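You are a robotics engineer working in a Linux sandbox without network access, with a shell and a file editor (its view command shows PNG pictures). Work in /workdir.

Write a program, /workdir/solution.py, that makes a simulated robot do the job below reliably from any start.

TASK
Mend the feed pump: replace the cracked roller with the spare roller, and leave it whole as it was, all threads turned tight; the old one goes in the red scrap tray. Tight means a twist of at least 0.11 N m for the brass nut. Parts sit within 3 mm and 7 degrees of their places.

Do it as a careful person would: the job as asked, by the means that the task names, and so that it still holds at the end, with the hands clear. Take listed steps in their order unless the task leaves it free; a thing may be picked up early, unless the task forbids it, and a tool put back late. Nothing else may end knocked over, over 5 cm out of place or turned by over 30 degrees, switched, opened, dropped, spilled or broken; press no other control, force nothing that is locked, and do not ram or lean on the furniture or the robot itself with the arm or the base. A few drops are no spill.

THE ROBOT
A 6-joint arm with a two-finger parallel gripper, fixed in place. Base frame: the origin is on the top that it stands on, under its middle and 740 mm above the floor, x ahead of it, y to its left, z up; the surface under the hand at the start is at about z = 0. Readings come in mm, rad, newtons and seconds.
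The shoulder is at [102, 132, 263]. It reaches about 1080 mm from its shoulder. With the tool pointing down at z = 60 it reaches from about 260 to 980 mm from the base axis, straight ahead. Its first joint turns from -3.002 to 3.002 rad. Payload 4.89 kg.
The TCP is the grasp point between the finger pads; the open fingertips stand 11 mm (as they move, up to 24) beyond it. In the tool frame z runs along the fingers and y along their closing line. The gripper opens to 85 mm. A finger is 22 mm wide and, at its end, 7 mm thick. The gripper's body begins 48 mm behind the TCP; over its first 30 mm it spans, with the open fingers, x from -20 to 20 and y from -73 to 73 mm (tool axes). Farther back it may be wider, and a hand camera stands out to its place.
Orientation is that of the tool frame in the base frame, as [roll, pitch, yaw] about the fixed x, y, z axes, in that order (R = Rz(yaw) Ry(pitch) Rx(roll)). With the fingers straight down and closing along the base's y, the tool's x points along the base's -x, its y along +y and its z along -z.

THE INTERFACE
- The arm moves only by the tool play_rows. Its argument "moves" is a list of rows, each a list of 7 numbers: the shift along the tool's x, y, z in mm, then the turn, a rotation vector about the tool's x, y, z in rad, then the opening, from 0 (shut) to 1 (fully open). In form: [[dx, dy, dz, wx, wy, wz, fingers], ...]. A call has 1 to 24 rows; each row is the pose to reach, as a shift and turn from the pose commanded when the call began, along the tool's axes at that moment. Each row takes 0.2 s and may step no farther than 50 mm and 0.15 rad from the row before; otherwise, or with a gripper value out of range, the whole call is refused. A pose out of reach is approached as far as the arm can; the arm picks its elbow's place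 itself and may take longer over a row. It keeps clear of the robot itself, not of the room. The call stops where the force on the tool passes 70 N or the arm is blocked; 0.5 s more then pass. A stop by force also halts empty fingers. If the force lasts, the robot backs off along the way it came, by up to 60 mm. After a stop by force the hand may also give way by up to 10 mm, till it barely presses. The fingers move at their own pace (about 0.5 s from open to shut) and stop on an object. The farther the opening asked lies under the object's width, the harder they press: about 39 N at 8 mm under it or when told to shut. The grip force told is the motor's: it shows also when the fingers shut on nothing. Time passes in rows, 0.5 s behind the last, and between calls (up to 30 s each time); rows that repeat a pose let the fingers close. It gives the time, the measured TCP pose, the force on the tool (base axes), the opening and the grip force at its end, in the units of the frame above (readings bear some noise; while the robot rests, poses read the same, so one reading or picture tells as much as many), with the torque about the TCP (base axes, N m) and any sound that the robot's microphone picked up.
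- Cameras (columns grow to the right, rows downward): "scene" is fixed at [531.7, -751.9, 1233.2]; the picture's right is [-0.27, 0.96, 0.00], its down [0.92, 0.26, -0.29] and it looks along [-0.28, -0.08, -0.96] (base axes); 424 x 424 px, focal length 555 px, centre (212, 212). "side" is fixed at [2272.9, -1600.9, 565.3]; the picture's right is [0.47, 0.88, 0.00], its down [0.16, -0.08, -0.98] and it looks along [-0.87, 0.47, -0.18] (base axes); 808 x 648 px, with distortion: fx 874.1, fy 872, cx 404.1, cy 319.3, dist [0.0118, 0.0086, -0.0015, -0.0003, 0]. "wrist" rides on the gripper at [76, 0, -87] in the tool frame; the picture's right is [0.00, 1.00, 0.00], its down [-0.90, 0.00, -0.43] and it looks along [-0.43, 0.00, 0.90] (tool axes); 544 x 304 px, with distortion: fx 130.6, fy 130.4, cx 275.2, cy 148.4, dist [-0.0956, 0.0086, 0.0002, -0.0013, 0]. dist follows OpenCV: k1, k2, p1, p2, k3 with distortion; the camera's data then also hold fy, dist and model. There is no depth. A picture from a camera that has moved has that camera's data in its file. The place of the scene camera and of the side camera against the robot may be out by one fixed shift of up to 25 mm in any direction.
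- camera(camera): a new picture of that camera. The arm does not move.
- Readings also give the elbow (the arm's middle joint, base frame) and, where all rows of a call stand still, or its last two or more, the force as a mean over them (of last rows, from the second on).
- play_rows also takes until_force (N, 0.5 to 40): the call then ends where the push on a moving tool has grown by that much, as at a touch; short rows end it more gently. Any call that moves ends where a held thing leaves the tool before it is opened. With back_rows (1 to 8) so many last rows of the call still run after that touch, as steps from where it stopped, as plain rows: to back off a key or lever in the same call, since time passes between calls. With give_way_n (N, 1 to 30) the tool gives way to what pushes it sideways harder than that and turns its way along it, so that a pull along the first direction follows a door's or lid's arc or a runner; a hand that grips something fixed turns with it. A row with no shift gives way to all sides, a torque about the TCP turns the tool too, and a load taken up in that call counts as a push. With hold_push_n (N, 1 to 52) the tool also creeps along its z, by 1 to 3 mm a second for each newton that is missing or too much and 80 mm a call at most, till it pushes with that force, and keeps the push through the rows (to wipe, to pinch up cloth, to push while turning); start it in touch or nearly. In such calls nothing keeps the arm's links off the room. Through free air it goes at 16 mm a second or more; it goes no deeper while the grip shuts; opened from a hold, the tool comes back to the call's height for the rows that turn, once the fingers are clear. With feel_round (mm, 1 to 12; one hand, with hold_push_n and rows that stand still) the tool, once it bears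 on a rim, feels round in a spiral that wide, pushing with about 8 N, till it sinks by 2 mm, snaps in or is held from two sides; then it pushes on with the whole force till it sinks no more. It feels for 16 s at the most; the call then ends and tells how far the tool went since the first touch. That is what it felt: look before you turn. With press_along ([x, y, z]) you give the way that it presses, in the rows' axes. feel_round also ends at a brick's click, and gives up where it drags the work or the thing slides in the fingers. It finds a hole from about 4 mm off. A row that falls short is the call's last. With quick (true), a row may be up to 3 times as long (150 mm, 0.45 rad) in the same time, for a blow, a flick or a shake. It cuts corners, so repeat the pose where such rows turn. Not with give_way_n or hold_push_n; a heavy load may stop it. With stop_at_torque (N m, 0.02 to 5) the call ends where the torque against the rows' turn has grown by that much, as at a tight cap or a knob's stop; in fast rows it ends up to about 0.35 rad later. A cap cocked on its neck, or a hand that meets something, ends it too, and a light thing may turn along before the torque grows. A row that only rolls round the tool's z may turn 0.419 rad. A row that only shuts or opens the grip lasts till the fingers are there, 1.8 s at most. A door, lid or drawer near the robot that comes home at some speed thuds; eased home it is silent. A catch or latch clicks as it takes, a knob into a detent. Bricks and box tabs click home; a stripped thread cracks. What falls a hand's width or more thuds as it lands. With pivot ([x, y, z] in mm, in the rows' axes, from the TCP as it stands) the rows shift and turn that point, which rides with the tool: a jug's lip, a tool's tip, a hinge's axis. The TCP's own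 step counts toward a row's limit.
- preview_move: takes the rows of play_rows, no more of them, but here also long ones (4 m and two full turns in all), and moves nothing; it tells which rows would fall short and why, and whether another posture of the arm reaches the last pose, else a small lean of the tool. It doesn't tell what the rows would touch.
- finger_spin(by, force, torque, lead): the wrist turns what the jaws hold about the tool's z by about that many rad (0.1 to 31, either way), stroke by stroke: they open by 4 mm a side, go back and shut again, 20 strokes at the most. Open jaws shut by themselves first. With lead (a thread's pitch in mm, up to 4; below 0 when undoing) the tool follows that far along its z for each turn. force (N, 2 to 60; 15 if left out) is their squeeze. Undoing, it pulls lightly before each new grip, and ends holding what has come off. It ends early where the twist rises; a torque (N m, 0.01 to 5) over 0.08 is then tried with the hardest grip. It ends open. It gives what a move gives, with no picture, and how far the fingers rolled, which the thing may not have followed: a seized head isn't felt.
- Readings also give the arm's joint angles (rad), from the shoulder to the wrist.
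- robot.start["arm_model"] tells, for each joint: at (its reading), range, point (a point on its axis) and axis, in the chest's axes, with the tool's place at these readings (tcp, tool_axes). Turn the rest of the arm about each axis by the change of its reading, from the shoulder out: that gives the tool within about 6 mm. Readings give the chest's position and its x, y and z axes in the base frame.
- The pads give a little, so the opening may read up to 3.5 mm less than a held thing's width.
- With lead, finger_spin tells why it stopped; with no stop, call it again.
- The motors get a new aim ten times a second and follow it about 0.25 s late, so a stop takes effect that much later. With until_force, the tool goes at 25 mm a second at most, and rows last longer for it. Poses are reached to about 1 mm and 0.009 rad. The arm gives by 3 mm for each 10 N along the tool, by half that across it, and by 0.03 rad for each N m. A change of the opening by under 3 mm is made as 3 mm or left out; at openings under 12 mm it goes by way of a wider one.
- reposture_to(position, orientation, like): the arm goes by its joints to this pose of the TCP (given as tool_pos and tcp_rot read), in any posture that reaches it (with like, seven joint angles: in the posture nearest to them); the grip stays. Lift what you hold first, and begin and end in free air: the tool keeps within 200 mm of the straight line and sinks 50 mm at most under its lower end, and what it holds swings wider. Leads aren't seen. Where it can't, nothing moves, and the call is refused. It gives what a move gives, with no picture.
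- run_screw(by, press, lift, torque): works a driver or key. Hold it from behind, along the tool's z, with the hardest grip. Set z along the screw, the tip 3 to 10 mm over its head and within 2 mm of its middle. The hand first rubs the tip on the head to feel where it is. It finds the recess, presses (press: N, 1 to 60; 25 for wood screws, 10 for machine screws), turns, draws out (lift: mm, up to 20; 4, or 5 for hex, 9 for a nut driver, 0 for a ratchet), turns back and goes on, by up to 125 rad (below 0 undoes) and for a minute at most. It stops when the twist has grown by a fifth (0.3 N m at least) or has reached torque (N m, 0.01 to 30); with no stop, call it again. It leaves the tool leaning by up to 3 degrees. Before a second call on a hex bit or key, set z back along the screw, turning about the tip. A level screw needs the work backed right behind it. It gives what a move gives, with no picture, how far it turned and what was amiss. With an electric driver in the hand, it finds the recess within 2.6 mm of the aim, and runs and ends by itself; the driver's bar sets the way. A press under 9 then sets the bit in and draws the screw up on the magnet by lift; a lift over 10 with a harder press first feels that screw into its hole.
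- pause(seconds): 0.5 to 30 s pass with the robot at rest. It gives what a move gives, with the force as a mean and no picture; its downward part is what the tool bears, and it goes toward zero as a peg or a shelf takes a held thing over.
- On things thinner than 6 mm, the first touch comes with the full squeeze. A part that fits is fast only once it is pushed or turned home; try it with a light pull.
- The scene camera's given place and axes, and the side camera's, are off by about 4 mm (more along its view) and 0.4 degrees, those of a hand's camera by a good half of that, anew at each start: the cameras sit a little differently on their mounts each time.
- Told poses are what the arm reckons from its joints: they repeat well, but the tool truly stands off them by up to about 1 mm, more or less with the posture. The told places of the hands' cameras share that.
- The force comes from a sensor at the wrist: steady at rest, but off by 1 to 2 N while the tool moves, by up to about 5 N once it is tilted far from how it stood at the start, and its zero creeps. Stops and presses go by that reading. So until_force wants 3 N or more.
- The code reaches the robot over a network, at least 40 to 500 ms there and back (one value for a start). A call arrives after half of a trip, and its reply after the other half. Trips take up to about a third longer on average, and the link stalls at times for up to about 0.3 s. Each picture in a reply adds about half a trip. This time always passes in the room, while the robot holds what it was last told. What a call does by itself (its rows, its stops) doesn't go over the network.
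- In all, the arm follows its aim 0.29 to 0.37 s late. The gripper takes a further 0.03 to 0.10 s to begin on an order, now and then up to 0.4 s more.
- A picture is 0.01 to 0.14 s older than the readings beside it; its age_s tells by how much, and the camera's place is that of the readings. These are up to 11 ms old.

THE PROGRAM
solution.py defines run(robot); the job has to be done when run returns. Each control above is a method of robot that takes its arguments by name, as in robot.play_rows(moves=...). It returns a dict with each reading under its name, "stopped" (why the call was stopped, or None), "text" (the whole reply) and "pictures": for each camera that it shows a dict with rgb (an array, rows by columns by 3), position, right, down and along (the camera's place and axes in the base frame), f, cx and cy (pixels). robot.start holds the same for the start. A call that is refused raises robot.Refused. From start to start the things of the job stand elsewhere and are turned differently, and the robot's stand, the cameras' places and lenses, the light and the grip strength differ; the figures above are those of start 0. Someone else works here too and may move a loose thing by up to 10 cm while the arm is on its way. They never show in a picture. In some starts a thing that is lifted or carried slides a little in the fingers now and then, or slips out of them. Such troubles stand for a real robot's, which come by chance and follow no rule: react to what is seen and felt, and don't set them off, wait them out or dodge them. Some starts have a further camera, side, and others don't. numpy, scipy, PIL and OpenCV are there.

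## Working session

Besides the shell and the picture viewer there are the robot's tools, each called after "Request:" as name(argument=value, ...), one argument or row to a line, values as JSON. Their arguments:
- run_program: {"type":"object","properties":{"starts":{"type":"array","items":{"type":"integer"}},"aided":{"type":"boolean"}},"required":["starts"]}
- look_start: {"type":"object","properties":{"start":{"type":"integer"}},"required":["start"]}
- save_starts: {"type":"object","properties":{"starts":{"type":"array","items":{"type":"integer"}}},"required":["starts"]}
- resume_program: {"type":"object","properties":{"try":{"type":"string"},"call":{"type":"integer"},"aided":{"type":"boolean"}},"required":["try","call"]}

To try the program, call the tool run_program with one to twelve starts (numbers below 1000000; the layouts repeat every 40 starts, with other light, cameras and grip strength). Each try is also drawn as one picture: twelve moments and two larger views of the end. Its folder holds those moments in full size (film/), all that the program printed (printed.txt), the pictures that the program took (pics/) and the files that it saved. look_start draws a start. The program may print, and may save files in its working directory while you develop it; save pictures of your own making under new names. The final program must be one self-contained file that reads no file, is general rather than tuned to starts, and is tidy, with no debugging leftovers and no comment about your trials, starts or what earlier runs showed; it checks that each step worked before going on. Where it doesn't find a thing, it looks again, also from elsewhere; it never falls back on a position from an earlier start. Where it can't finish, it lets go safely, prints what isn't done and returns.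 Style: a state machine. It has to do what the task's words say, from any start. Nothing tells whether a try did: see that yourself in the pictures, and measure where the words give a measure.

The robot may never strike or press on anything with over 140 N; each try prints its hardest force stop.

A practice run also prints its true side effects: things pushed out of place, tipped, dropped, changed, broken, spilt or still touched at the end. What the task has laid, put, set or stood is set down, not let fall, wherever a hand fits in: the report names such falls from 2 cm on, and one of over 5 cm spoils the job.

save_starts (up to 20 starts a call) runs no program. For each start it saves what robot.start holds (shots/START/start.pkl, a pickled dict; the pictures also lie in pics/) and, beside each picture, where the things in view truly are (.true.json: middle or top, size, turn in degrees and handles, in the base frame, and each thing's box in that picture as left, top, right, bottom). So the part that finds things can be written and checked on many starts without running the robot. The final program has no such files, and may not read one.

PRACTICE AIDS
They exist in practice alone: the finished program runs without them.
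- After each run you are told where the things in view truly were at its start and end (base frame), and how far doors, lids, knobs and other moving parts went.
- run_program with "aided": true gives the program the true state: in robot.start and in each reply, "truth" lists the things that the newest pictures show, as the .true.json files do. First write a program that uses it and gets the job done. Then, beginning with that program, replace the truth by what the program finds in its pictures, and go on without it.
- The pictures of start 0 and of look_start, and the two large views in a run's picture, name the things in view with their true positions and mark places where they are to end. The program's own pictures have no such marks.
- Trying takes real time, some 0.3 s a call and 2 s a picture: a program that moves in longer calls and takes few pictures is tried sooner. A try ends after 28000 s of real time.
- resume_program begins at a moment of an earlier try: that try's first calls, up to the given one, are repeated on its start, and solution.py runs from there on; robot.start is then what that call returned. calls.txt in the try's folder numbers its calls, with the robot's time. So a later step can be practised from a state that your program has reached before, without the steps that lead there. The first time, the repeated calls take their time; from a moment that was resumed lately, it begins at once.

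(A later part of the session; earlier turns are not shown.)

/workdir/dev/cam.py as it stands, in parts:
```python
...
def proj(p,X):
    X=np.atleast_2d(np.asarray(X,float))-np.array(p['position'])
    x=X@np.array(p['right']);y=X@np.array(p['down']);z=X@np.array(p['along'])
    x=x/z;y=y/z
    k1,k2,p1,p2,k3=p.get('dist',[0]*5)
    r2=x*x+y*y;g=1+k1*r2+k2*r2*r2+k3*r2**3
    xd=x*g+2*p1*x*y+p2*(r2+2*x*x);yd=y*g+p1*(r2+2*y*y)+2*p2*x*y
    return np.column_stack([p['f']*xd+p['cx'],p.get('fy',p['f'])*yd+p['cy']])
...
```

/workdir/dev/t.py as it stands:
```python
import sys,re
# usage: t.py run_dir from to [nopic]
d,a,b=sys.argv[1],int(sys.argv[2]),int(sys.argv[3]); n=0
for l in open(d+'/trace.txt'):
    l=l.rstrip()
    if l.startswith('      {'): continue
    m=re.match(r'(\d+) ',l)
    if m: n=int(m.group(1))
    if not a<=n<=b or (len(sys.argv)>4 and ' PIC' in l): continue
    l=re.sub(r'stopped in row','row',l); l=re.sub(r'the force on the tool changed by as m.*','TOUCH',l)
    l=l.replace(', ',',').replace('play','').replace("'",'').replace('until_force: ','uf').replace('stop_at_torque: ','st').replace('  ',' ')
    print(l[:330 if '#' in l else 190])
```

Request:
run_program(
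  starts=[40,42,44,46,49,50,52,56,65,67,69,71],
  aided=true,
)

```text
start 40: the program ran to its end; ended at 508 s after 318 calls; force stops 0; side effects: none; picture: runs/010_start40/film.png
truly, at the start (base frame, mm): spare roller middle [64.0, -834.0, 10.0], turned -148.0 degrees; pump roller middle [235.0, -749.0, 77.0], turned 0.0 degrees; pump roller middle [195.0, -749.0, 77.0], turned 0.0 degrees; roller retainer middle [215.0, -766.0, 95.0], turned 0.0 degrees; brass nut middle [215.0, -760.0, 110.0], turned 0.0 degrees; pump cover middle [215.0, -760.0, 98.0], turned 0.0 degrees; cracked roller middle [215.0, -783.0, 77.0], turned 0.0 degrees; red scrap tray inside top [485.0, -765.0, 4.0], turned 0.0 degrees; fermenter leaflet middle [380.0, -564.0, 133.0], turned 180.0 degrees; air sparger middle [76.0, -415.0, 71.0], turned 180.0 degrees; harvest tube middle [53.0, -366.0, 63.0], turned -180.0 degrees; acidity probe middle [29.0, -414.0, 61.0], turned 180.0 degrees; fermenter vessel middle [205.0, -300.0, 68.0], turned -180.0 degrees; feed pump middle [215.0, -766.0, 57.0], turned 0.0 degrees; stirrer shaft middle [5.0, -366.0, 72.0], turned -180.0 degrees; oxygen probe middle [-19.0, -414.0, 61.0], turned 180.0 degrees
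truly, at the end (base frame, mm): spare roller middle [216.0, -783.0, 77.0], turned -150.0 degrees; pump roller middle [235.0, -749.0, 77.0], turned 0.0 degrees; pump roller middle [196.0, -748.0, 77.0], turned 0.0 degrees; roller retainer middle [215.0, -766.0, 95.0], turned -1.0 degrees; brass nut middle [215.0, -760.0, 114.0], turned -112.0 degrees; pump cover middle [216.0, -760.0, 99.0], turned 0.0 degrees; cracked roller middle [470.0, -774.0, 14.0], turned 0.0 degrees; red scrap tray inside top [485.0, -765.0, 4.0], turned 0.0 degrees; feed pump middle [215.0, -766.0, 57.0], turned 0.0 degrees; fermenter leaflet middle [380.0, -564.0, 133.0], turned 180.0 degrees; scrap tray middle [485.0, -765.0, 11.0], turned 0.0 degrees; pump leaflet middle [-70.0, -555.0, 133.0], turned 2.0 degrees
finished

start 42: the program ran to its end; ended at 552 s after 330 calls; force stops 0; side effects: none; picture: runs/010_start42/film.png
truly, at the start (base frame, mm): spare roller middle [64.0, -795.0, 10.0], turned 118.0 degrees; pump roller middle [285.0, -698.0, 77.0], turned 0.0 degrees; pump roller middle [245.0, -698.0, 77.0], turned 0.0 degrees; roller retainer middle [265.0, -715.0, 95.0], turned 0.0 degrees; brass nut middle [265.0, -710.0, 110.0], turned 0.0 degrees; pump cover middle [265.0, -710.0, 98.0], turned 0.0 degrees; cracked roller middle [265.0, -733.0, 77.0], turned 0.0 degrees; red scrap tray inside top [535.0, -715.0, 4.0], turned 0.0 degrees; pump leaflet middle [-28.0, -534.0, 133.0], turned 0.0 degrees; temperature probe middle [-17.0, -364.0, 61.0], turned 180.0 degrees; oxygen probe middle [31.0, -364.0, 61.0], turned 180.0 degrees; air sparger middle [126.0, -365.0, 71.0], turned 180.0 degrees; acidity probe middle [79.0, -364.0,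 61.0], turned 180.0 degrees; stirrer shaft middle [55.0, -316.0, 72.0], turned -180.0 degrees; exhaust condenser middle [7.0, -316.0, 54.0], turned -180.0 degrees; harvest tube middle [103.0, -316.0, 63.0], turned -180.0 degrees
truly, at the end (base frame, mm): spare roller middle [265.0, -732.0, 77.0], turned 118.0 degrees; pump roller middle [285.0, -698.0, 77.0], turned 0.0 degrees; pump roller middle [246.0, -698.0, 77.0], turned 0.0 degrees; roller retainer middle [266.0, -715.0, 95.0], turned 0.0 degrees; brass nut middle [265.0, -709.0, 110.0], turned 89.0 degrees; pump cover middle [265.0, -709.0, 98.0], turned 0.0 degrees; cracked roller middle [519.0, -726.0, 14.0], turned 0.0 degrees; red scrap tray inside top [535.0, -715.0, 4.0], turned 0.0 degrees; feed pump middle [265.0, -715.0, 57.0], turned 0.0 degrees; fermenter leaflet middle [430.0, -513.0, 133.0], turned 180.0 degrees; scrap tray middle [535.0, -715.0, 11.0], turned 0.0 degrees; pump leaflet middle [-28.0, -534.0, 133.0], turned 0.0 degrees
finished

start 44: the program crashed; ended at 224 s after 167 calls; force stops 0; side effects: none; picture: runs/010_start44/film.png
truly, at the start (base frame, mm): spare roller middle [902.0, 107.0, 10.0], turned -76.0 degrees; pump roller middle [748.0, 185.0, 77.0], turned 90.0 degrees; pump roller middle [748.0, 145.0, 77.0], turned 90.0 degrees; roller retainer middle [766.0, 165.0, 95.0], turned 90.0 degrees; brass nut middle [760.0, 165.0, 110.0], turned 90.0 degrees; pump cover middle [760.0, 165.0, 98.0], turned 90.0 degrees; cracked roller middle [783.0, 165.0, 77.0], turned 90.0 degrees; red scrap tray inside top [765.0, 435.0, 4.0], turned 90.0 degrees; temperature probe middle [414.0, -117.0, 61.0], turned -90.0 degrees; oxygen probe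 middle [414.0, -69.0, 61.0], turned -90.0 degrees; exhaust condenser middle [366.0, -93.0, 54.0], turned -90.0 degrees; stirrer shaft middle [366.0, -45.0, 72.0], turned -90.0 degrees; acidity probe middle [414.0, -21.0, 61.0], turned -90.0 degrees; harvest tube middle [366.0, 3.0, 63.0], turned -90.0 degrees; air sparger middle [415.0, 26.0, 71.0], turned -90.0 degrees; pump leaflet middle [637.0, -134.0, 133.0], turned 86.0 degrees
truly, at the end (base frame, mm): spare roller middle [869.0, 174.0, 10.0], turned -79.0 degrees; pump roller middle [748.0, 185.0, 77.0], turned 90.0 degrees; pump roller middle [748.0, 146.0, 77.0], turned 90.0 degrees; roller retainer middle [886.0, 46.0, 8.0], turned 90.0 degrees; brass nut middle [822.0, 15.0, 7.0], turned 11.0 degrees; pump cover middle [859.0, 376.0, 43.0], turned 86.0 degrees; cracked roller middle [774.0, 421.0, 14.0], turned 90.0 degrees; red scrap tray inside top [765.0, 435.0, 4.0], turned 90.0 degrees; feed pump middle [766.0, 165.0, 57.0], turned 90.0 degrees; scrap tray middle [765.0, 435.0, 11.0], turned 90.0 degrees; fermenter leaflet middle [564.0, 330.0, 133.0], turned -90.0 degrees; pump leaflet middle [637.0, -134.0, 133.0], turned 86.0 degrees
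Traceback (most recent call last):
  File "solution.py", line 240, in run
    travel(P(0,-86,125),160); snap('pins top'); A.move(P(0,-86,150))
    ~~~~~~^^^^^^^^^^^^^^^^^^
  File "solution.py", line 185, in travel
    A.move(at_height(A.pose,max(h,A.pose[2]))); A.move(at_height(goal,max(h,goal[2]))); A.move(goal)
                                                ~~~~~~^^^^^^^^^^^^^^^^^^^^^^^^^^^^^^^^
  File "solution.py", line 103, in move
    raise Trouble(f"the arm did not arrive ({stopped or 'out of reach'})")
<run_path>.Trouble: the arm did not arrive (stopped in row 2: the held thing left the tool; the commanded pose is now the measured one)

start 46: the program ran to its end; ended at 575 s after 317 calls; force stops 0; side effects: none; picture: runs/010_start46/film.png
truly, at the start (base frame, mm): spare roller middle [527.0, -645.0, 10.0], turned -78.0 degrees; pump roller middle [625.0, -434.0, 77.0], turned 45.0 degrees; pump roller middle [596.0, -462.0, 77.0], turned 45.0 degrees; roller retainer middle [623.0, -460.0, 95.0], turned 45.0 degrees; brass nut middle [619.0, -456.0, 110.0], turned 45.0 degrees; pump cover middle [619.0, -456.0, 98.0], turned 45.0 degrees; cracked roller middle [635.0, -472.0, 77.0], turned 45.0 degrees; red scrap tray inside top [813.0, -269.0, 4.0], turned 45.0 degrees; head plate middle [537.0, 49.0, 16.0], turned -135.0 degrees; fermenter leaflet middle [597.0, -201.0, 133.0], turned -135.0 degrees; rotor leaflet middle [895.0, 18.0, 133.0], turned 135.0 degrees; thumb nut middle [387.0, 104.0, 8.0], turned -135.0 degrees
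truly, at the end (base frame, mm): spare roller middle [635.0, -473.0, 77.0], turned -78.0 degrees; pump roller middle [625.0, -434.0, 77.0], turned 45.0 degrees; pump roller middle [597.0, -462.0, 77.0], turned 45.0 degrees; roller retainer middle [623.0, -461.0, 95.0], turned 45.0 degrees; brass nut middle [619.0, -456.0, 110.0], turned 131.0 degrees; pump cover middle [619.0, -456.0, 98.0], turned 45.0 degrees; cracked roller middle [809.0, -287.0, 14.0], turned 45.0 degrees; red scrap tray inside top [813.0, -269.0, 4.0], turned 45.0 degrees; feed pump middle [623.0, -460.0, 57.0], turned 45.0 degrees; fermenter leaflet middle [596.0, -200.0, 133.0], turned -135.0 degrees; scrap tray middle [813.0, -269.0, 11.0], turned 45.0 degrees; pump leaflet middle [280.0, -525.0, 133.0], turned 41.0 degrees
finished

start 49: the program ran to its end; ended at 528 s after 314 calls; force stops 0; side effects: none; picture: runs/010_start49/film.png
truly, at the start (base frame, mm): spare roller middle [116.0, -835.0, 10.0], turned 58.0 degrees; pump roller middle [235.0, -749.0, 77.0], turned 0.0 degrees; pump roller middle [195.0, -749.0, 77.0], turned 0.0 degrees; roller retainer middle [215.0, -766.0, 95.0], turned 0.0 degrees; brass nut middle [215.0, -760.0, 110.0], turned 0.0 degrees; pump cover middle [215.0, -760.0, 98.0], turned 0.0 degrees; cracked roller middle [215.0, -783.0, 77.0], turned 0.0 degrees; red scrap tray inside top [485.0, -765.0, 4.0], turned 0.0 degrees; air sparger middle [76.0, -415.0, 71.0], turned 180.0 degrees; harvest tube middle [53.0, -366.0, 63.0], turned -180.0 degrees; fermenter leaflet middle [380.0, -564.0, 133.0], turned 180.0 degrees; fermenter vessel middle [205.0, -300.0, 68.0], turned 180.0 degrees; acidity probe middle [29.0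, -414.0, 61.0], turned 180.0 degrees; stirrer shaft middle [5.0, -366.0, 72.0], turned -180.0 degrees; oxygen probe middle [-19.0, -414.0, 61.0], turned 180.0 degrees; exhaust condenser middle [-43.0, -366.0, 54.0], turned -180.0 degrees
truly, at the end (base frame, mm): spare roller middle [215.0, -782.0, 77.0], turned 58.0 degrees; pump roller middle [234.0, -748.0, 77.0], turned 0.0 degrees; pump roller middle [195.0, -748.0, 77.0], turned 0.0 degrees; roller retainer middle [214.0, -765.0, 95.0], turned 0.0 degrees; brass nut middle [215.0, -760.0, 110.0], turned 79.0 degrees; pump cover middle [215.0, -760.0, 98.0], turned 0.0 degrees; cracked roller middle [470.0, -777.0, 14.0], turned 0.0 degrees; red scrap tray inside top [485.0, -765.0, 4.0], turned 0.0 degrees; feed pump middle [215.0, -766.0, 57.0], turned 0.0 degrees; fermenter leaflet middle [380.0, -564.0, 133.0], turned 180.0 degrees; scrap tray middle [485.0, -765.0, 11.0], turned 0.0 degrees; pump leaflet middle [-65.0, -577.0, 133.0], turned 1.0 degrees
finished

start 50: the program ran to its end; ended at 532 s after 327 calls; force stops 0; side effects: none; picture: runs/010_start50/film.png
truly, at the start (base frame, mm): spare roller middle [505.0, -659.0, 10.0], turned 170.0 degrees; pump roller middle [589.0, -469.0, 77.0], turned 45.0 degrees; roller retainer middle [587.0, -496.0, 95.0], turned 45.0 degrees; brass nut middle [583.0, -491.0, 110.0], turned 45.0 degrees; pump cover middle [583.0, -491.0, 98.0], turned 45.0 degrees; cracked roller middle [600.0, -508.0, 77.0], turned 45.0 degrees; red scrap tray inside top [778.0, -304.0, 4.0], turned 45.0 degrees; fermenter leaflet middle [561.0, -236.0, 133.0], turned -135.0 degrees; air sparger middle [241.0, -346.0, 71.0], turned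 -135.0 degrees; harvest tube middle [190.0, -327.0, 63.0], turned -135.0 degrees; acidity probe middle [207.0, -378.0, 61.0], turned -135.0 degrees; fermenter vessel middle [251.0, -173.0, 68.0], turned -135.0 degrees; feed pump middle [588.0, -496.0, 57.0], turned 45.0 degrees; stirrer shaft middle [156.0, -361.0, 72.0], turned -135.0 degrees; oxygen probe middle [173.0, -412.0, 61.0], turned -135.0 degrees; probe holder middle [173.0, -378.0, 18.0], turned -135.0 degrees
truly, at the end (base frame, mm): spare roller middle [600.0, -508.0, 77.0], turned 177.0 degrees; pump roller middle [590.0, -470.0, 77.0], turned 44.0 degrees; roller retainer middle [588.0, -496.0, 95.0], turned 45.0 degrees; brass nut middle [584.0, -492.0, 113.0], turned -64.0 degrees; pump cover middle [584.0, -492.0, 98.0], turned 45.0 degrees; cracked roller middle [775.0, -322.0, 14.0], turned 46.0 degrees; red scrap tray inside top [778.0, -304.0, 4.0], turned 45.0 degrees; feed pump middle [588.0, -496.0, 57.0], turned 45.0 degrees; fermenter leaflet middle [561.0, -235.0, 133.0], turned -135.0 degrees; scrap tray middle [778.0, -304.0, 11.0], turned 45.0 degrees; pump leaflet middle [272.0, -608.0, 133.0], turned 45.0 degrees
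finished

start 52: the program ran to its end; ended at 493 s after 305 calls; force stops 0; side effects: none; picture: runs/010_start52/film.png
truly, at the start (base frame, mm): spare roller middle [527.0, -608.0, 10.0], turned 114.0 degrees; pump roller middle [660.0, -399.0, 77.0], turned 45.0 degrees; pump roller middle [632.0, -427.0, 77.0], turned 45.0 degrees; roller retainer middle [658.0, -425.0, 95.0], turned 45.0 degrees; brass nut middle [654.0, -421.0, 110.0], turned 45.0 degrees; pump cover middle [654.0, -421.0, 98.0], turned 45.0 degrees; cracked roller middle [670.0, -437.0, 77.0], turned 45.0 degrees; red scrap tray inside top [848.0, -234.0, 4.0], turned 45.0 degrees; head plate middle [573.0, 85.0, 16.0], turned -135.0 degrees; fermenter leaflet middle [632.0, -165.0, 133.0], turned -135.0 degrees; thumb nut middle [422.0, 139.0, 8.0], turned -135.0 degrees; rotor leaflet middle [931.0, 54.0, 133.0], turned 135.0 degrees
truly, at the end (base frame, mm): spare roller middle [671.0, -437.0, 77.0], turned 104.0 degrees; pump roller middle [660.0, -399.0, 77.0], turned 46.0 degrees; pump roller middle [632.0, -426.0, 77.0], turned 45.0 degrees; roller retainer middle [658.0, -425.0, 95.0], turned 45.0 degrees; brass nut middle [654.0, -421.0, 113.0], turned -78.0 degrees; pump cover middle [654.0, -421.0, 98.0], turned 45.0 degrees; cracked roller middle [846.0, -252.0, 14.0], turned 45.0 degrees; red scrap tray inside top [848.0, -234.0, 4.0], turned 45.0 degrees; feed pump middle [659.0, -425.0, 57.0], turned 45.0 degrees; fermenter leaflet middle [632.0, -165.0, 133.0], turned -135.0 degrees; scrap tray middle [848.0, -234.0, 11.0], turned 45.0 degrees; pump leaflet middle [325.0, -510.0, 133.0], turned 42.0 degrees
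finished

start 56: the program ran to its end; ended at 469 s after 326 calls; force stops 0; side effects: none; picture: runs/010_start56/film.png
truly, at the start (base frame, mm): spare roller middle [828.0, -1.0, 10.0], turned -59.0 degrees; pump roller middle [749.0, 185.0, 77.0], turned 90.0 degrees; pump roller middle [749.0, 145.0, 77.0], turned 90.0 degrees; roller retainer middle [766.0, 165.0, 95.0], turned 90.0 degrees; brass nut middle [760.0, 165.0, 110.0], turned 90.0 degrees; pump cover middle [760.0, 165.0, 98.0], turned 90.0 degrees; cracked roller middle [783.0, 165.0, 77.0], turned 90.0 degrees; red scrap tray inside top [765.0, 435.0, 4.0], turned 90.0 degrees; air sparger middle [415.0, 26.0, 71.0], turned -90.0 degrees; harvest tube middle [366.0, 3.0, 63.0], turned -90.0 degrees; fermenter leaflet middle [564.0, 330.0, 133.0], turned -90.0 degrees; acidity probe middle [414.0, -21.0, 61.0], turned -90.0 degrees; fermenter vessel middle [300.0, 155.0, 68.0], turned -90.0 degrees; stirrer shaft middle [366.0, -45.0, 72.0], turned -90.0 degrees; oxygen probe middle [414.0, -69.0, 61.0], turned -90.0 degrees; probe holder middle [390.0, -45.0, 18.0], turned -90.0 degrees
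truly, at the end (base frame, mm): spare roller middle [783.0, 165.0, 77.0], turned -60.0 degrees; pump roller middle [749.0, 185.0, 77.0], turned 90.0 degrees; pump roller middle [749.0, 145.0, 77.0], turned 90.0 degrees; roller retainer middle [766.0, 164.0, 95.0], turned 90.0 degrees; brass nut middle [760.0, 165.0, 110.0], turned 159.0 degrees; pump cover middle [760.0, 165.0, 98.0], turned 86.0 degrees; cracked roller middle [775.0, 421.0, 14.0], turned 90.0 degrees; red scrap tray inside top [765.0, 435.0, 4.0], turned 90.0 degrees; feed pump middle [766.0, 165.0, 57.0], turned 90.0 degrees; fermenter leaflet middle [564.0, 330.0, 133.0], turned -90.0 degrees; scrap tray middle [765.0, 435.0, 11.0], turned 90.0 degrees; pump leaflet middle [582.0, -111.0, 133.0], turned 90.0 degrees
finished

start 65: the program ran to its end; ended at 495 s after 318 calls; force stops 0; side effects: none; picture: runs/010_start65/film.png
truly, at the start (base frame, mm): spare roller middle [66.0, -804.0, 10.0], turned 179.0 degrees; pump roller middle [185.0, -749.0, 77.0], turned 0.0 degrees; pump roller middle [145.0, -749.0, 77.0], turned 0.0 degrees; roller retainer middle [165.0, -766.0, 95.0], turned 0.0 degrees; brass nut middle [165.0, -760.0, 110.0], turned 0.0 degrees; pump cover middle [165.0, -760.0, 98.0], turned 0.0 degrees; cracked roller middle [165.0, -783.0, 77.0], turned 0.0 degrees; red scrap tray inside top [435.0, -765.0, 4.0], turned 0.0 degrees; air sparger middle [26.0, -415.0, 71.0], turned 180.0 degrees; acidity probe middle [-21.0, -414.0, 61.0], turned 180.0 degrees; harvest tube middle [3.0, -366.0, 63.0], turned -180.0 degrees; oxygen probe middle [-69.0, -414.0, 61.0], turned 180.0 degrees; stirrer shaft middle [-45.0, -366.0, 72.0], turned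 -180.0 degrees; pump leaflet middle [-128.0, -564.0, 133.0], turned 1.0 degrees; temperature probe middle [-117.0, -414.0, 61.0], turned 180.0 degrees; fermenter leaflet middle [330.0, -564.0, 133.0], turned 180.0 degrees
truly, at the end (base frame, mm): spare roller middle [165.0, -783.0, 77.0], turned 179.0 degrees; pump roller middle [185.0, -749.0, 77.0], turned 0.0 degrees; pump roller middle [145.0, -748.0, 77.0], turned -1.0 degrees; roller retainer middle [165.0, -766.0, 95.0], turned -1.0 degrees; brass nut middle [165.0, -760.0, 115.0], turned -165.0 degrees; pump cover middle [165.0, -760.0, 99.0], turned 0.0 degrees; cracked roller middle [421.0, -776.0, 14.0], turned -1.0 degrees; red scrap tray inside top [435.0, -765.0, 4.0], turned 0.0 degrees; feed pump middle [165.0, -766.0, 57.0], turned 0.0 degrees; fermenter leaflet middle [330.0, -561.0, 133.0], turned 180.0 degrees; scrap tray middle [435.0, -765.0, 11.0], turned 0.0 degrees; pump leaflet middle [-128.0, -564.0, 133.0], turned 1.0 degrees
finished

start 67: the program crashed; ended at 8 s after 5 calls; force stops 0; side effects: none; picture: runs/010_start67/film.png
truly, at the start (base frame, mm): pump roller middle [185.0, -749.0, 77.0], turned 0.0 degrees; roller retainer middle [165.0, -766.0, 95.0], turned 0.0 degrees; brass nut middle [165.0, -760.0, 110.0], turned 0.0 degrees; pump cover middle [165.0, -760.0, 98.0], turned 0.0 degrees; cracked roller middle [165.0, -783.0, 77.0], turned 0.0 degrees; red scrap tray inside top [435.0, -765.0, 4.0], turned 0.0 degrees; fermenter leaflet middle [330.0, -564.0, 133.0], turned 180.0 degrees; fermenter vessel middle [155.0, -300.0, 68.0], turned 180.0 degrees; air sparger middle [26.0, -415.0, 71.0], turned 180.0 degrees; harvest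 tube middle [3.0, -366.0, 63.0], turned -180.0 degrees; head plate middle [465.0, -345.0, 16.0], turned 180.0 degrees; acidity probe middle [-21.0, -414.0, 61.0], turned 180.0 degrees; impeller middle [215.0, -172.0, 9.0], turned 180.0 degrees; thumb nut middle [397.0, -200.0, 8.0], turned 180.0 degrees; stirrer shaft middle [-45.0, -366.0, 72.0], turned -180.0 degrees; spacer sleeve middle [150.0, -165.0, 10.0], turned 180.0 degrees
truly, at the end (base frame, mm): pump roller middle [185.0, -749.0, 77.0], turned 0.0 degrees; roller retainer middle [165.0, -766.0, 95.0], turned 0.0 degrees; brass nut middle [165.0, -760.0, 110.0], turned 0.0 degrees; pump cover middle [165.0, -760.0, 98.0], turned 0.0 degrees; cracked roller middle [165.0, -783.0, 77.0], turned 0.0 degrees; red scrap tray inside top [435.0, -765.0, 4.0], turned 0.0 degrees; feed pump middle [165.0, -766.0, 57.0], turned 0.0 degrees; fermenter leaflet middle [330.0, -564.0, 133.0], turned 180.0 degrees; scrap tray middle [435.0, -765.0, 11.0], turned 0.0 degrees; pump leaflet middle [-131.0, -592.0, 133.0], turned -1.0 degrees
Traceback (most recent call last):
  File "solution.py", line 200, in run
    sp=turned(xy('spare roller')-c,-yaw)
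              ~~^^^^^^^^^^^^^^^^
  File "solution.py", line 181, in xy
    def xy(n): return np.array([*T[n]['centre'][:2],0.])
                                 ~^^^
KeyError: 'spare roller'

start 69: the program ran to its end; ended at 443 s after 306 calls; force stops 0; side effects: none; picture: runs/010_start69/film.png
truly, at the start (base frame, mm): spare roller middle [546.0, -585.0, 10.0], turned -27.0 degrees; pump roller middle [625.0, -434.0, 77.0], turned 45.0 degrees; pump roller middle [597.0, -462.0, 77.0], turned 45.0 degrees; roller retainer middle [623.0, -460.0, 95.0], turned 45.0 degrees; brass nut middle [619.0, -456.0, 110.0], turned 45.0 degrees; pump cover middle [619.0, -456.0, 98.0], turned 45.0 degrees; cracked roller middle [635.0, -472.0, 77.0], turned 45.0 degrees; red scrap tray inside top [813.0, -269.0, 4.0], turned 45.0 degrees; fermenter leaflet middle [597.0, -201.0, 133.0], turned -135.0 degrees; head plate middle [537.0, 49.0, 16.0], turned -135.0 degrees; thumb nut middle [387.0, 104.0, 8.0], turned -135.0 degrees; rotor leaflet middle [895.0, 19.0, 133.0], turned 135.0 degrees
truly, at the end (base frame, mm): spare roller middle [635.0, -472.0, 77.0], turned -28.0 degrees; pump roller middle [625.0, -434.0, 77.0], turned 46.0 degrees; pump roller middle [597.0, -462.0, 77.0], turned 45.0 degrees; roller retainer middle [623.0, -460.0, 95.0], turned 45.0 degrees; brass nut middle [619.0, -456.0, 113.0], turned -36.0 degrees; pump cover middle [619.0, -456.0, 98.0], turned 45.0 degrees; cracked roller middle [810.0, -286.0, 14.0], turned 45.0 degrees; red scrap tray inside top [813.0, -269.0, 4.0], turned 45.0 degrees; feed pump middle [623.0, -460.0, 57.0], turned 45.0 degrees; fermenter leaflet middle [596.0, -200.0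, 133.0], turned -135.0 degrees; scrap tray middle [813.0, -269.0, 11.0], turned 45.0 degrees; pump leaflet middle [294.0, -563.0, 133.0], turned 44.0 degrees
finished

start 71: the program ran to its end; ended at 583 s after 326 calls; force stops 0; side effects: none; picture: runs/010_start71/film.png
truly, at the start (base frame, mm): spare roller middle [565.0, -645.0, 10.0], turned -131.0 degrees; pump roller middle [589.0, -469.0, 77.0], turned 45.0 degrees; pump roller middle [561.0, -497.0, 77.0], turned 45.0 degrees; roller retainer middle [587.0, -496.0, 95.0], turned 45.0 degrees; brass nut middle [583.0, -491.0, 110.0], turned 45.0 degrees; pump cover middle [583.0, -491.0, 98.0], turned 45.0 degrees; cracked roller middle [600.0, -508.0, 77.0], turned 45.0 degrees; red scrap tray inside top [778.0, -304.0, 4.0], turned 45.0 degrees; fermenter leaflet middle [561.0, -236.0, 133.0], turned -135.0 degrees; head plate middle [502.0, 14.0, 16.0], turned -135.0 degrees; fermenter vessel middle [251.0, -173.0, 68.0], turned -135.0 degrees; thumb nut middle [351.0, 69.0, 8.0], turned -135.0 degrees; air sparger middle [241.0, -346.0, 71.0], turned -135.0 degrees; impeller middle [203.0, -40.0, 9.0], turned -135.0 degrees; harvest tube middle [190.0, -327.0, 63.0], turned -135.0 degrees
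truly, at the end (base frame, mm): spare roller middle [600.0, -508.0, 77.0], turned -166.0 degrees; pump roller middle [590.0, -469.0, 77.0], turned 45.0 degrees; pump roller middle [562.0, -497.0, 77.0], turned 45.0 degrees; roller retainer middle [588.0, -495.0, 95.0], turned 44.0 degrees; brass nut middle [584.0, -491.0, 110.0], turned 55.0 degrees; pump cover middle [584.0, -491.0, 98.0], turned 45.0 degrees; cracked roller middle [775.0, -324.0, 14.0], turned 48.0 degrees; red scrap tray inside top [778.0, -304.0, 4.0], turned 45.0 degrees; feed pump middle [588.0, -496.0, 57.0], turned 45.0 degrees; fermenter leaflet middle [561.0, -236.0, 133.0], turned -135.0 degrees; scrap tray middle [778.0, -304.0, 11.0], turned 45.0 degrees; pump leaflet middle [249.0, -560.0, 133.0], turned 43.0 degrees
finished
```

```bash
cd /workdir; python3 - <<'EOF'
import re
for s in (40,42,44,46,49,50,52,56,65,69,71):
    L=open(f'runs/010_start{s}/trace.txt').read().split('\n'); out=[]; ramp=[]; last=''
    for l in L:
        if re.match(r'\d+ (play|fing)',l): last=l
        z=re.search(r'p\[.*?, .*?, (.*?)\]',last)
        if '# offset spare' in l: out.append('off'+l.split()[3])
        if '# MOVED' in l: out.append(l[5:])
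        for k in('spare in','ret in','nut in','cover touch','cover press'):
            if '# '+k in l: out.append(k+' '+z.group(1)+('T' if 'stopped' in l else ''))
        if '# stroke' in l and 'None' not in l: out.append('stroke'+l.split()[2]+' z'+z.group(1)+' '+re.search(r'Tz\S+ w\S+ J\S+',last).group(0))
        if l[:9].split(' ')[-1].startswith('fing'): out.append('FS z'+z.group(1)+' '+l.split('  ')[-1][:70])
        if '# ramp' in l: p=l.split(); ramp.append(f'{p[3]}/{float(p[5]):.0f}'+('' if len(p)<8 else ''))
    print(s,'; '.join(out)); print('     ',' '.join(ramp))
EOF
grep -h -i "sound\|crack\b\|click\|thud" runs/010_*/trace.txt | cut -c1-200 | sort | uniq -c | sort -rn | head
```

```text
40 off2.0; spare in 96.8; ret in 120.2; nut in 135.9T; stroke1 z134.1 Tz-0.02 w22.0 J-2.131; FS z133.6 ; cover touch 156.0T; cover press 155.3
      0.0/-86 0.0/-88 0.03/-89 0.04/-91 0.04/-93 0.01/-95 0.01/-96 0.02/-98 0.02/-100 0.01/-101 0.04/-103 0.0/-105 0.0/-107 0.02/-108 0.04/-110 0.06/-112
42 off2.31; spare in 98.9; ret in 126.2T; nut in 138.9T; stroke6 z131.3 Tz-0.06 w21.1 J0.998; FS z131.2 the twist at the wrist rose to the torque asked for; cover touch 155.8T; cover press 154.1T
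      0.12/98 0.13/98 0.09/98 0.05/98 -0.04/98 0.06/98 0.09/98 0.13/97 0.16/95 0.16/94 0.13/92 0.12/91 0.15/89 0.18/89 0.17/89 0.36/89 0.29/89 0.26/89
44 
      
46 off1.11; spare in 96.8; ret in 120.7; nut in 135.9T; stroke6 z128.2 Tz-0.07 w21.1 J0.967; FS z128.1 the twist at the wrist rose to the torque asked for; cover touch 154.9T; cover press 153.5
      0.11/136 -0.02/136 0.08/136 0.1/136 0.17/135 0.16/134 0.13/133 0.16/131
49 off1.05; spare in 97.5; ret in 120.9; nut in 137.1T; stroke6 z130.6 Tz-0.06 w21.5 J1.047; FS z130.6 the twist at the wrist rose to the torque asked for; cover touch 155.4T; cover press 154.2
      0.15/88 0.16/87 0.15/85 0.18/84 0.18/82 0.17/80 0.2/79 0.21/79
50 off2.42; spare in 113.2T; ret in 135.9T; nut in 139.6T; stroke3 z135.6 Tz-0.03 w21.4 J-0.969; FS z135.0 ; cover touch 155.2T; cover press 154.2
      0.02/-32 0.0/-33 0.01/-35 0.01/-37 -0.01/-38 0.01/-40 -0.02/-42 0.01/-44 -0.02/-45 -0.01/-47 0.01/-49 -0.01/-51 0.0/-52 0.0/-54 0.0/-56 0.02/-58 0.01/-60 0.0/-61 0.01/-64
52 off2.0; spare in 120.9T; ret in 126.4T; nut in 136.6T; stroke2 z133.4 Tz0.0 w21.9 J-1.203; FS z132.6 ; cover touch 156.0T; cover press 154.4T
      0.02/-53 -0.03/-55 0.02/-56 0.0/-58 0.02/-60 0.01/-62 0.02/-64 0.02/-65 0.03/-67 0.01/-69 0.02/-71 0.02/-73 0.03/-74 0.01/-76 0.02/-78
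56 off1.75; spare in 96.3; ret in 119.7; nut in 137.5T; stroke6 z130.4 Tz-0.09 w21.2 J1.384; FS z130.3 the twist at the wrist rose to the torque asked for; cover touch 155.5T; cover press 154.1T
      0.19/166 0.15/165 0.14/163 0.2/162 0.13/161 0.09/159 0.26/159 0.27/159 0.32/159 0.3/159 0.23/159 0.27/159 0.2/159
65 off2.4; spare in 105.4T; ret in 125.9; nut in 138.7T; stroke1 z136.1 Tz0.0 w22.1 J-1.333; FS z135.6 ; cover touch 156.6T; cover press 156.1
      0.03/-134 0.02/-136 0.04/-138 0.02/-139 0.05/-142 0.03/-143 0.03/-145 0.02/-147 0.02/-149 0.02/-151 0.04/-153 0.02/-154 0.02/-156 0.02/-158 0.04/-160 0.03/-162 0.01/-164 0.03/-165 0.02/-167
69 off0.9; spare in 97.6; MOVED roller retainer [-58.22, -74.94, 0.0]; ret in 120.3; nut in 135.8T; stroke3 z131.5 Tz-0.01 w21.3 J-1.094; FS z130.8 ; cover touch 155.1T; cover press 153.9
      0.03/-26 0.04/-27 0.05/-29 0.03/-30 0.06/-32 0.04/-34 0.05/-36
71 off2.24; spare in 122.1T; ret in 124.2; nut in 138.3T; stroke6 z131.2 Tz-0.02 w21.1 J0.653; FS z131.0 the twist at the wrist rose to the torque asked for; cover touch 156.3T; cover press 154.5T
      0.18/56 0.18/55 0.31/54 0.24/54 0.25/54 0.23/54 0.22/54 0.19/54 0.16/54 0.13/54 0.1/54 0.08/54 0.05/54 0.09/54 0.2/54 0.2/54 0.26/54
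      1       {"joints allow a turn about the tool's z of": [2.967, -2.967], 'heard': 'thud', 'stopped in row 2': 'the held thing left the tool; the commanded pose is now the measured one'}
```

```bash
cd /workdir; cat > dev/ev.py <<'EOF'
import re,sys,glob,json,numpy as np
# in-hand changes and moved things in aided runs
for d in sys.argv[1:]:
    prev={}
    for l in open(d+'/trace.txt'):
        m=re.match(r'(\d+) play.*? p\[(.*?)\] F\[(.*?)\].* w(\S+) J',l)
        if not m: continue
        w=float(m.group(4)); now={}
        for k,q,y,t in re.findall(r' (\w\w\w)\[(.*?)\]y(\S+?)t(\S+)',l[m.end():]):
            now[k]=(np.array(eval(q)),t,w)
            if k in prev and w<25 and prev[k][2]<25 and 'until' not in l and (np.linalg.norm(now[k][0]-prev[k][0])>2.2 or t!=prev[k][1]) and abs(eval(m.group(3))[2])<3:
                print(d[5:],m.group(1),k,prev[k][0],'->',now[k][0],'tilt',t,'z',m.group(2).split()[-1])
        prev=now
EOF
python3 dev/ev.py runs/010_start* runs/009_start[13] | head -40; python3 - <<'EOF'
import json
for s,name in ((69,'roller retainer'),(44,'spare roller')):
    prev=None
    for l in open(f'/workdir/runs/010_start{s}/shots.jsonl'):
        d=json.loads(l); c=[x['centre'] for x in d['truth'] if x['name']==name]
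        if d['n']>118: print(d['n'],d['tag'],c and [int(v) for v in c[0]],end=' | ')
        if d['n']>215: break
    print()
EOF
python3 dev/t.py runs/010_start44 162 168
```

```text
010_start42 228 nut [ 2.2 -0.4 20. ] -> [ 2.3  0.7 22.8] tilt 0 z 145.8
010_start44 22 cov [ 0.9  0.9 54.7] -> [ 0.2  0.8 57.6] tilt 0 z 111.6
010_start49 204 ret [-5.3 -0.4 25.9] -> [-5.1 -0.7 25.9] tilt 1 z 152.9
010_start49 205 ret [-5.1 -0.7 25.9] -> [-5.3 -0.1 26.2] tilt 0 z 153.2
010_start56 139 cra [-0.3 -0.2 20.1] -> [ 0.4 -0.5 20. ] tilt 1 z 161.0
010_start56 140 cra [ 0.4 -0.5 20. ] -> [-0.2 -0.2 20.2] tilt 0 z 151.2
010_start56 207 ret [-4.2 -0.  24.9] -> [-4.4  0.1 25. ] tilt 1 z 153.0
009_start3 229 nut [ 0.2  0.4 20.1] -> [-0.2  0.3 19.9] tilt 1 z 145.9
009_start3 230 nut [-0.2  0.3 19.9] -> [-0.3 -0.3 19.1] tilt 0 z 146.1
119 ret top mat [546, -665, 8] | 123 rollers top [546, -665, 8] | 128 old hover [546, -665, 8] | 132 old grasped [546, -665, 8] | 134 old held [546, -665, 8] | 138 tray [546, -665, 8] | 142 old low [546, -665, 8] | 146 old parked [546, -665, 8] | 150 spare high [546, -665, 8] | 155 spare hover [546, -665, 8] | 162 spare grasped [546, -665, 8] | 164 spare held [546, -665, 8] | 168 pins top [546, -665, 8] | 170 x [546, -665, 8] | 172 spare over [546, -665, 8] | 174 spare aligned [546, -665, 8] | 177 spare seated [546, -665, 8] | 180 spare left [546, -665, 8] | 183 rollers top2 [546, -665, 8] | 189 ret2 hover [483, -736, 8] | 193 ret2 hover [483, -736, 8] | 199 ret2 grasped [483, -736, 8] | 201 ret2 held [483, -736, 145] | 203 ret2 over [623, -460, 146] | 208 ret2 aligned [623, -460, 128] | 210 ret2 seated [623, -460, 95] | 213 ret2 left [623, -460, 95] | 215 ret top2 [623, -460, 95] | 221 nut2 hover [623, -460, 95] | 
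121 ret top mat [902, 107, 10] | 125 rollers top [902, 107, 10] | 130 old hover [902, 107, 10] | 134 old grasped [902, 107, 10] | 136 old held [902, 107, 10] | 140 tray [902, 107, 10] | 144 old low [902, 107, 10] | 148 old parked [902, 107, 10] | 152 spare high [902, 107, 10] | 157 spare hover [902, 107, 10] | 163 spare grasped [902, 108, 10] | 165 spare held [902, 108, 141] | 
162 2 t219 p[901.6,107.1,29.4] F[-0.08,0.5,-0.44] Tz0.0 w17.0 J-0.03 spa[-0.3,0.9,19.4]y-76t0
163 PIC spare grasped
164 7 t221 p[901.7,107.4,160.0] F[-0.1,-0.1,-0.8] Tz-0.02 w17.0 J-0.03 spa[-0.2,0.6,19.0]y-76t0
165 PIC spare held
166 1 t222 p[901.8,107.4,159.8] F[-0.25,-0.18,-0.75] Tz-0.01 w17.0 J-0.03 spa[-0.1,0.6,19.8]y-76t0
167 2 t224 p[845.5,165.6,159.4] F[-0.6,0.4,-0.1] Tz0.0 w0.0 J0.042 row 2: the held thing left the tool; the commanded pose is now the measured one
```

```bash
cd /workdir; cat > dev/data.py <<'EOF'
import json,glob,numpy as np,cv2
def load(run,tags=None):
    out=[]
    for l in open(run+'/shots.jsonl'):
        d=json.loads(l)
        if tags and d['tag'] not in tags: continue
        f=f"{run}/pics/{d['n']:03d}_{d['cam']}"
        p=json.load(open(f+'.json')); p['rgb']=cv2.imread(f+'.png')[...,::-1].copy()
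        d['pic']=p; d['T']={x['name']:x for x in d['truth']}; d['run']=run; out.append(d)
    return out
RUNS=[r for r in sorted(glob.glob('/workdir/runs/010_*')) if '67' not in r]+['/workdir/runs/009_start1','/workdir/runs/009_start3']
def sheet(ims,cols,out):
    h=max(i.shape[0] for i in ims); w=max(i.shape[1] for i in ims)
    M=np.zeros((h*((len(ims)+cols-1)//cols),w*cols,3),np.uint8)
    for k,i in enumerate(ims): M[h*(k//cols):h*(k//cols)+i.shape[0],w*(k%cols):w*(k%cols)+i.shape[1]]=i
    cv2.imwrite(out,M[...,::-1])
EOF
python3 - <<'EOF'
import sys; sys.path.insert(0,'/workdir/dev')
from data import *; from cam import proj
tags=[('knob top','pump cover',43),('cover hover','pump cover',43),('cover held','pump cover',43),('head top','brass nut',7),('cal0','brass nut',7),('nut held','brass nut',7),('ret top','roller retainer',8),('ret held','roller retainer',8),('rollers top','cracked roller',10),('old held','cracked roller',10),('spare hover','spare roller',10),('spare aligned','spare roller',10)]
ims=[]
for r in RUNS[:9]:
    if '44' in r or '52' in r: continue
    D={d['tag']:d for d in load(r,[t[0] for t in tags])}
    for t,n,dz in tags:
        d=D[t]; c=np.array(d['T'][n]['centre'])+[0,0,dz]; u=proj(d['pic'],c)[0].astype(int); h=45 if t in('rollers top','ret top','head top') else 30
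        if t=='rollers top': u[1]-=20
        ims.append(cv2.resize(d['pic']['rgb'][max(u[1]-h,0):u[1]+h,u[0]-h:u[0]+h],(160,160),interpolation=cv2.INTER_CUBIC))
sheet(ims,12,'/tmp/a.png'); print(list(d['pic']))
EOF
```

```text
Traceback (most recent call last):
  File "<stdin>", line 7, in <module>
  File "/workdir/dev/data.py", line 8, in load
    p=json.load(open(f+'.json')); p['rgb']=cv2.imread(f+'.png')[...,::-1].copy()
                ~~~~^^^^^^^^^^^
FileNotFoundError: [Errno 2] No such file or directory: '/workdir/runs/010_start40/pics/007_wrist.json'
```

View /tmp/a.png

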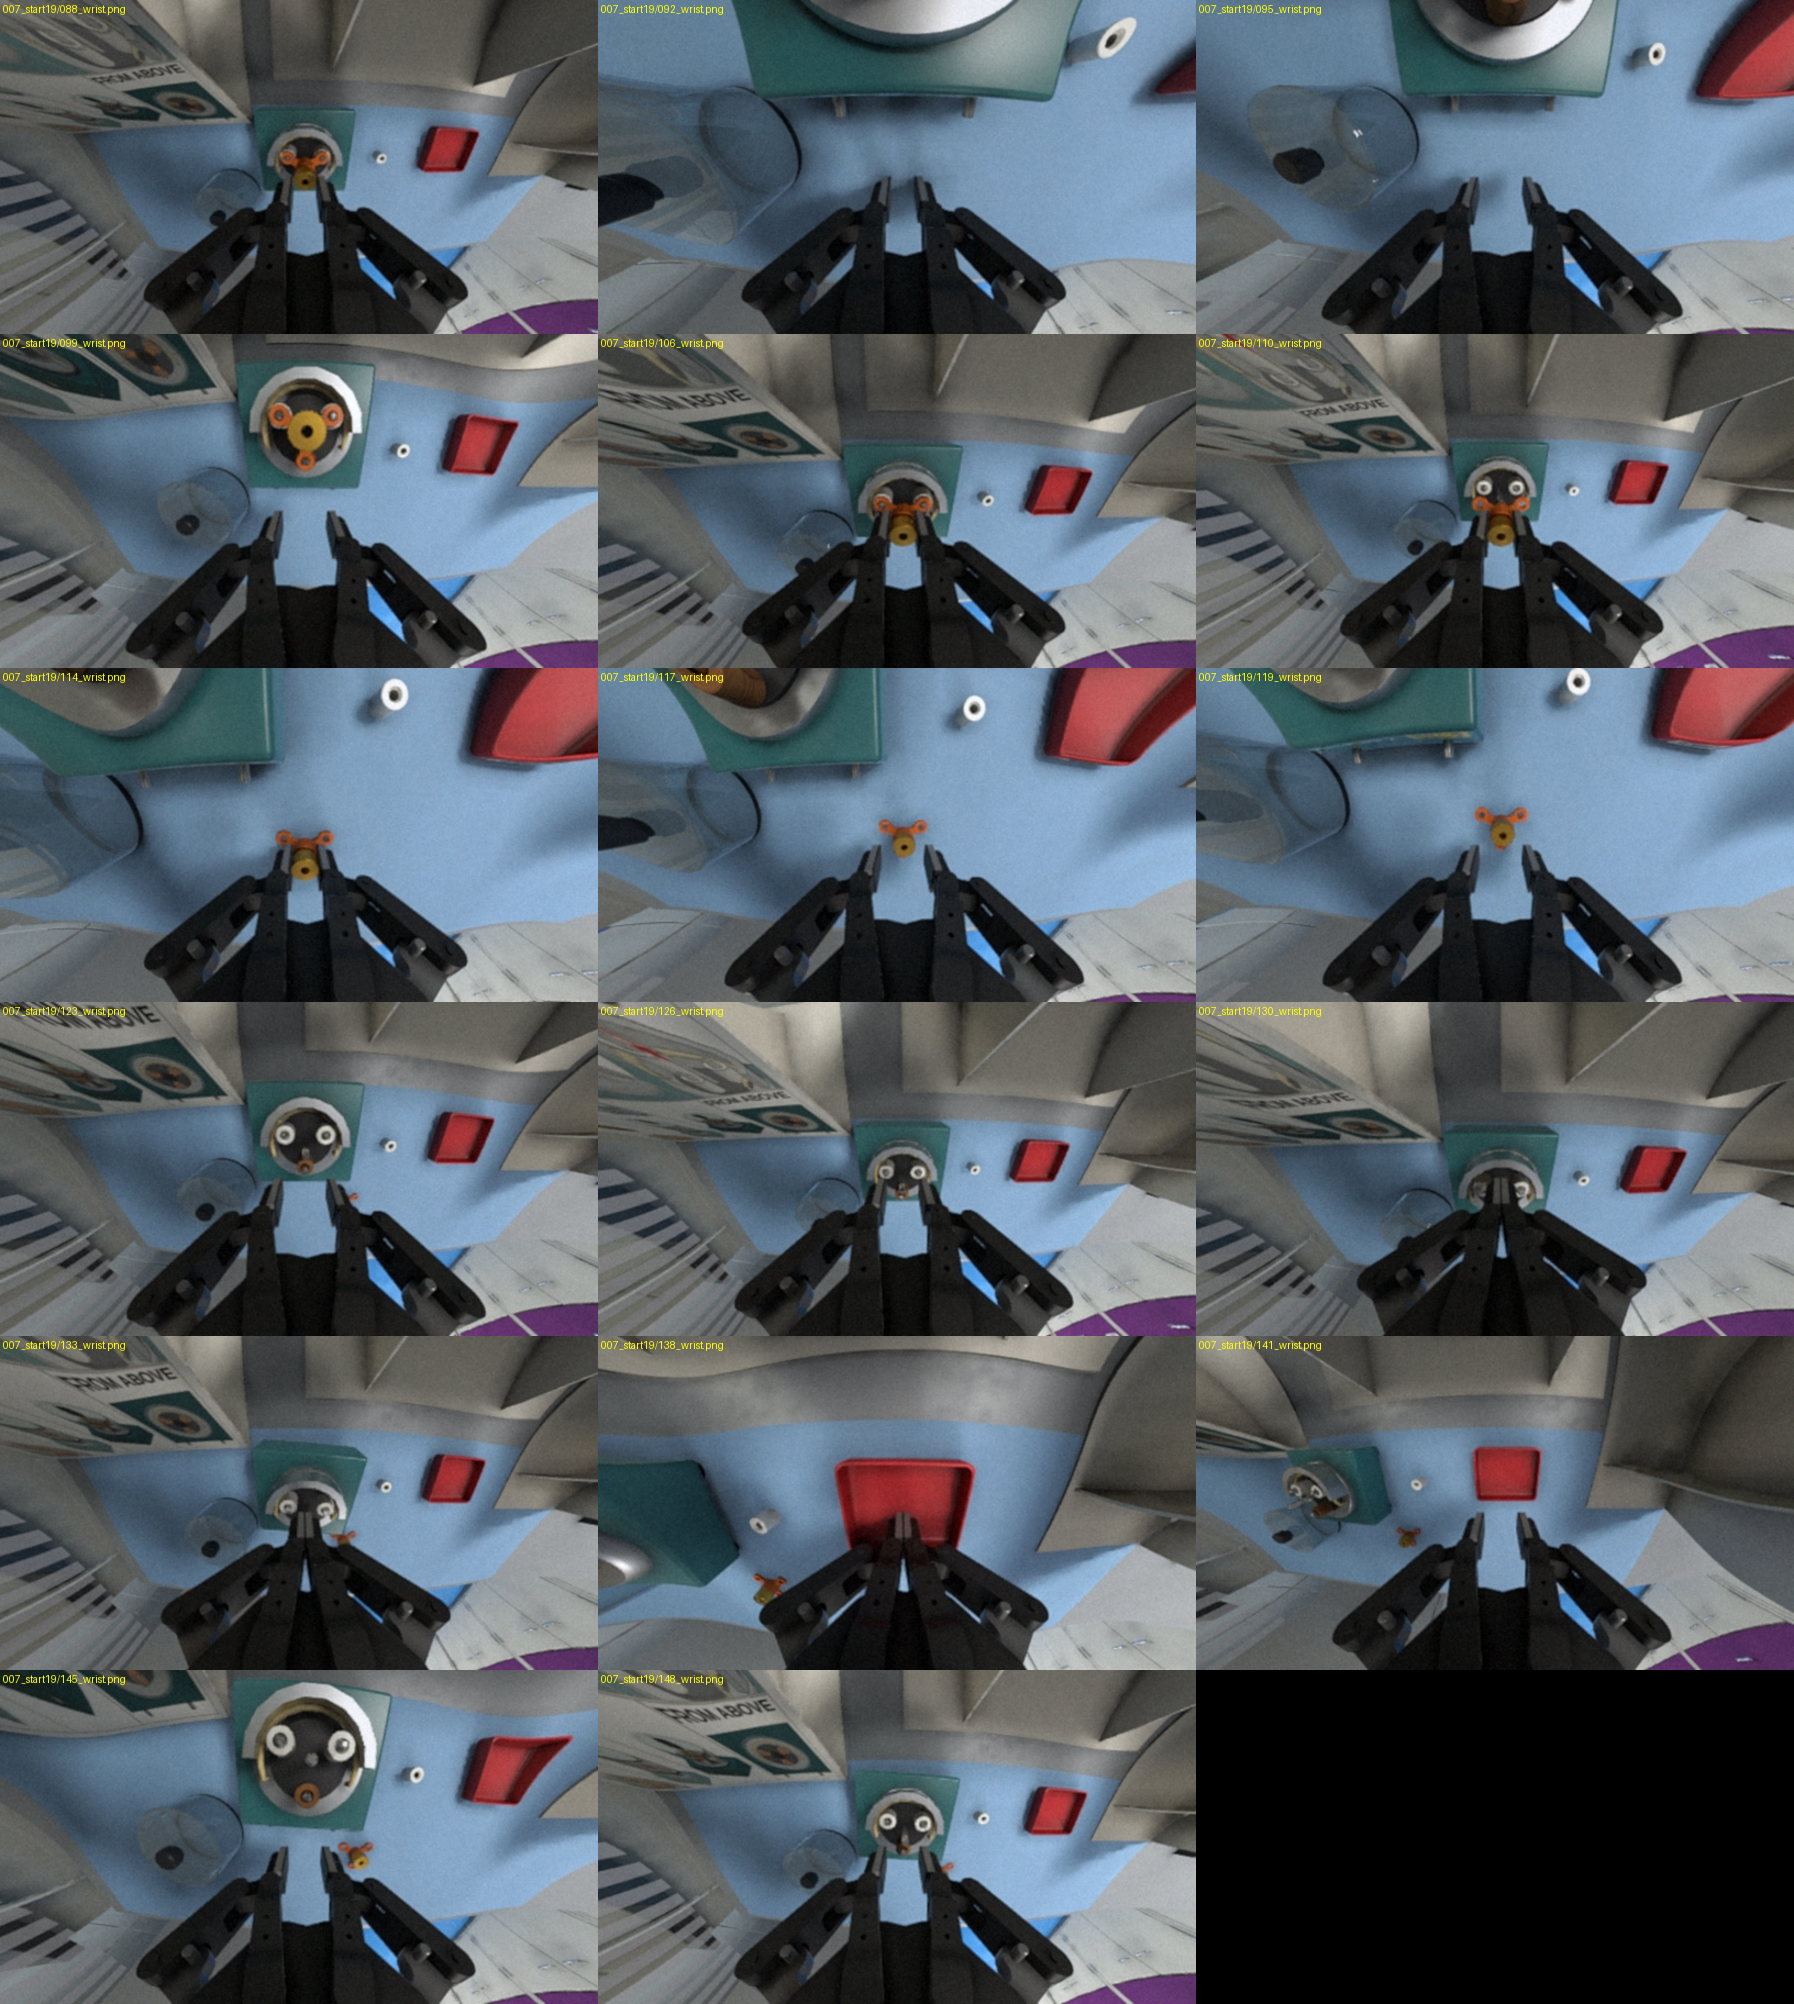

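```bash
cd /workdir; rm /tmp/a.png; ls runs/010_start40/pics | tr '\n' ' ' | cut -c1-900; echo; ls runs/010_start40/pics/*.png | wc -l; wc -l runs/010_start40/shots.jsonl; ls runs/009_start1/pics/*.png | wc -l; ls -la runs/010_start40; python3 -c "
import json
print([json.loads(l)['n'] for l in open('runs/010_start40/shots.jsonl')])"
```

```text
000_scene.json 000_scene.png 000_side.json 000_side.png 000_wrist.json 000_wrist.png 006_wrist.json 006_wrist.png 008_wrist.json 008_wrist.png 013_wrist.json 013_wrist.png 022_wrist.json 022_wrist.png 026_wrist.json 026_wrist.png 030_wrist.json 030_wrist.png 036_wrist.json 036_wrist.png 040_wrist.json 040_wrist.png 045_wrist.json 045_wrist.png 048_wrist.json 048_wrist.png 050_wrist.json 050_wrist.png 053_wrist.json 053_wrist.png 108_wrist.json 108_wrist.png 113_wrist.json 113_wrist.png 118_wrist.json 118_wrist.png 122_wrist.json 122_wrist.png 126_wrist.json 126_wrist.png 131_wrist.json 131_wrist.png 135_wrist.json 135_wrist.png 138_wrist.json 138_wrist.png 142_wrist.json 142_wrist.png 147_wrist.json 147_wrist.png 151_wrist.json 151_wrist.png 156_wrist.json 156_wrist.png 161_wrist.json 161_wrist.png 168_wrist.json 168_wrist.png 170_wrist.json 170_wrist.png 175_wrist.json 175_wrist.png 179

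66
63 runs/010_start40/shots.jsonl
66
total 1272
drwxr-xr-x  4 agent agent    4096 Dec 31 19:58 .
drwxr-xr-x 37 agent agent    4096 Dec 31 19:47 ..
-rw-r--r--  1 agent agent    6570 Jan  1  1970 calls.txt
drwxr-xr-x  2 agent agent    4096 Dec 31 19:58 film
-rw-r--r--  1 agent agent 1084415 Jan  1  1970 film.png
drwxr-xr-x  2 agent agent    4096 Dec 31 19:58 pics
-rw-r--r--  1 agent agent       9 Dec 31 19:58 printed.txt
-rw-r--r--  1 agent agent  111519 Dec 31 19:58 shots.jsonl
-rw-r--r--  1 agent agent   15254 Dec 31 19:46 solution.py
-rw-r--r--  1 agent agent   45968 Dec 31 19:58 trace.txt
[5, 7, 11, 18, 21, 25, 29, 33, 37, 39, 41, 43, 84, 88, 92, 96, 100, 104, 108, 110, 114, 118, 122, 126, 131, 137, 139, 143, 147, 151, 155, 160, 167, 169, 173, 175, 177, 181, 184, 187, 190, 196, 203, 205, 207, 210, 212, 215, 217, 223, 230, 232, 234, 237, 287, 289, 295, 300, 302, 304, 310, 316, 318]
```

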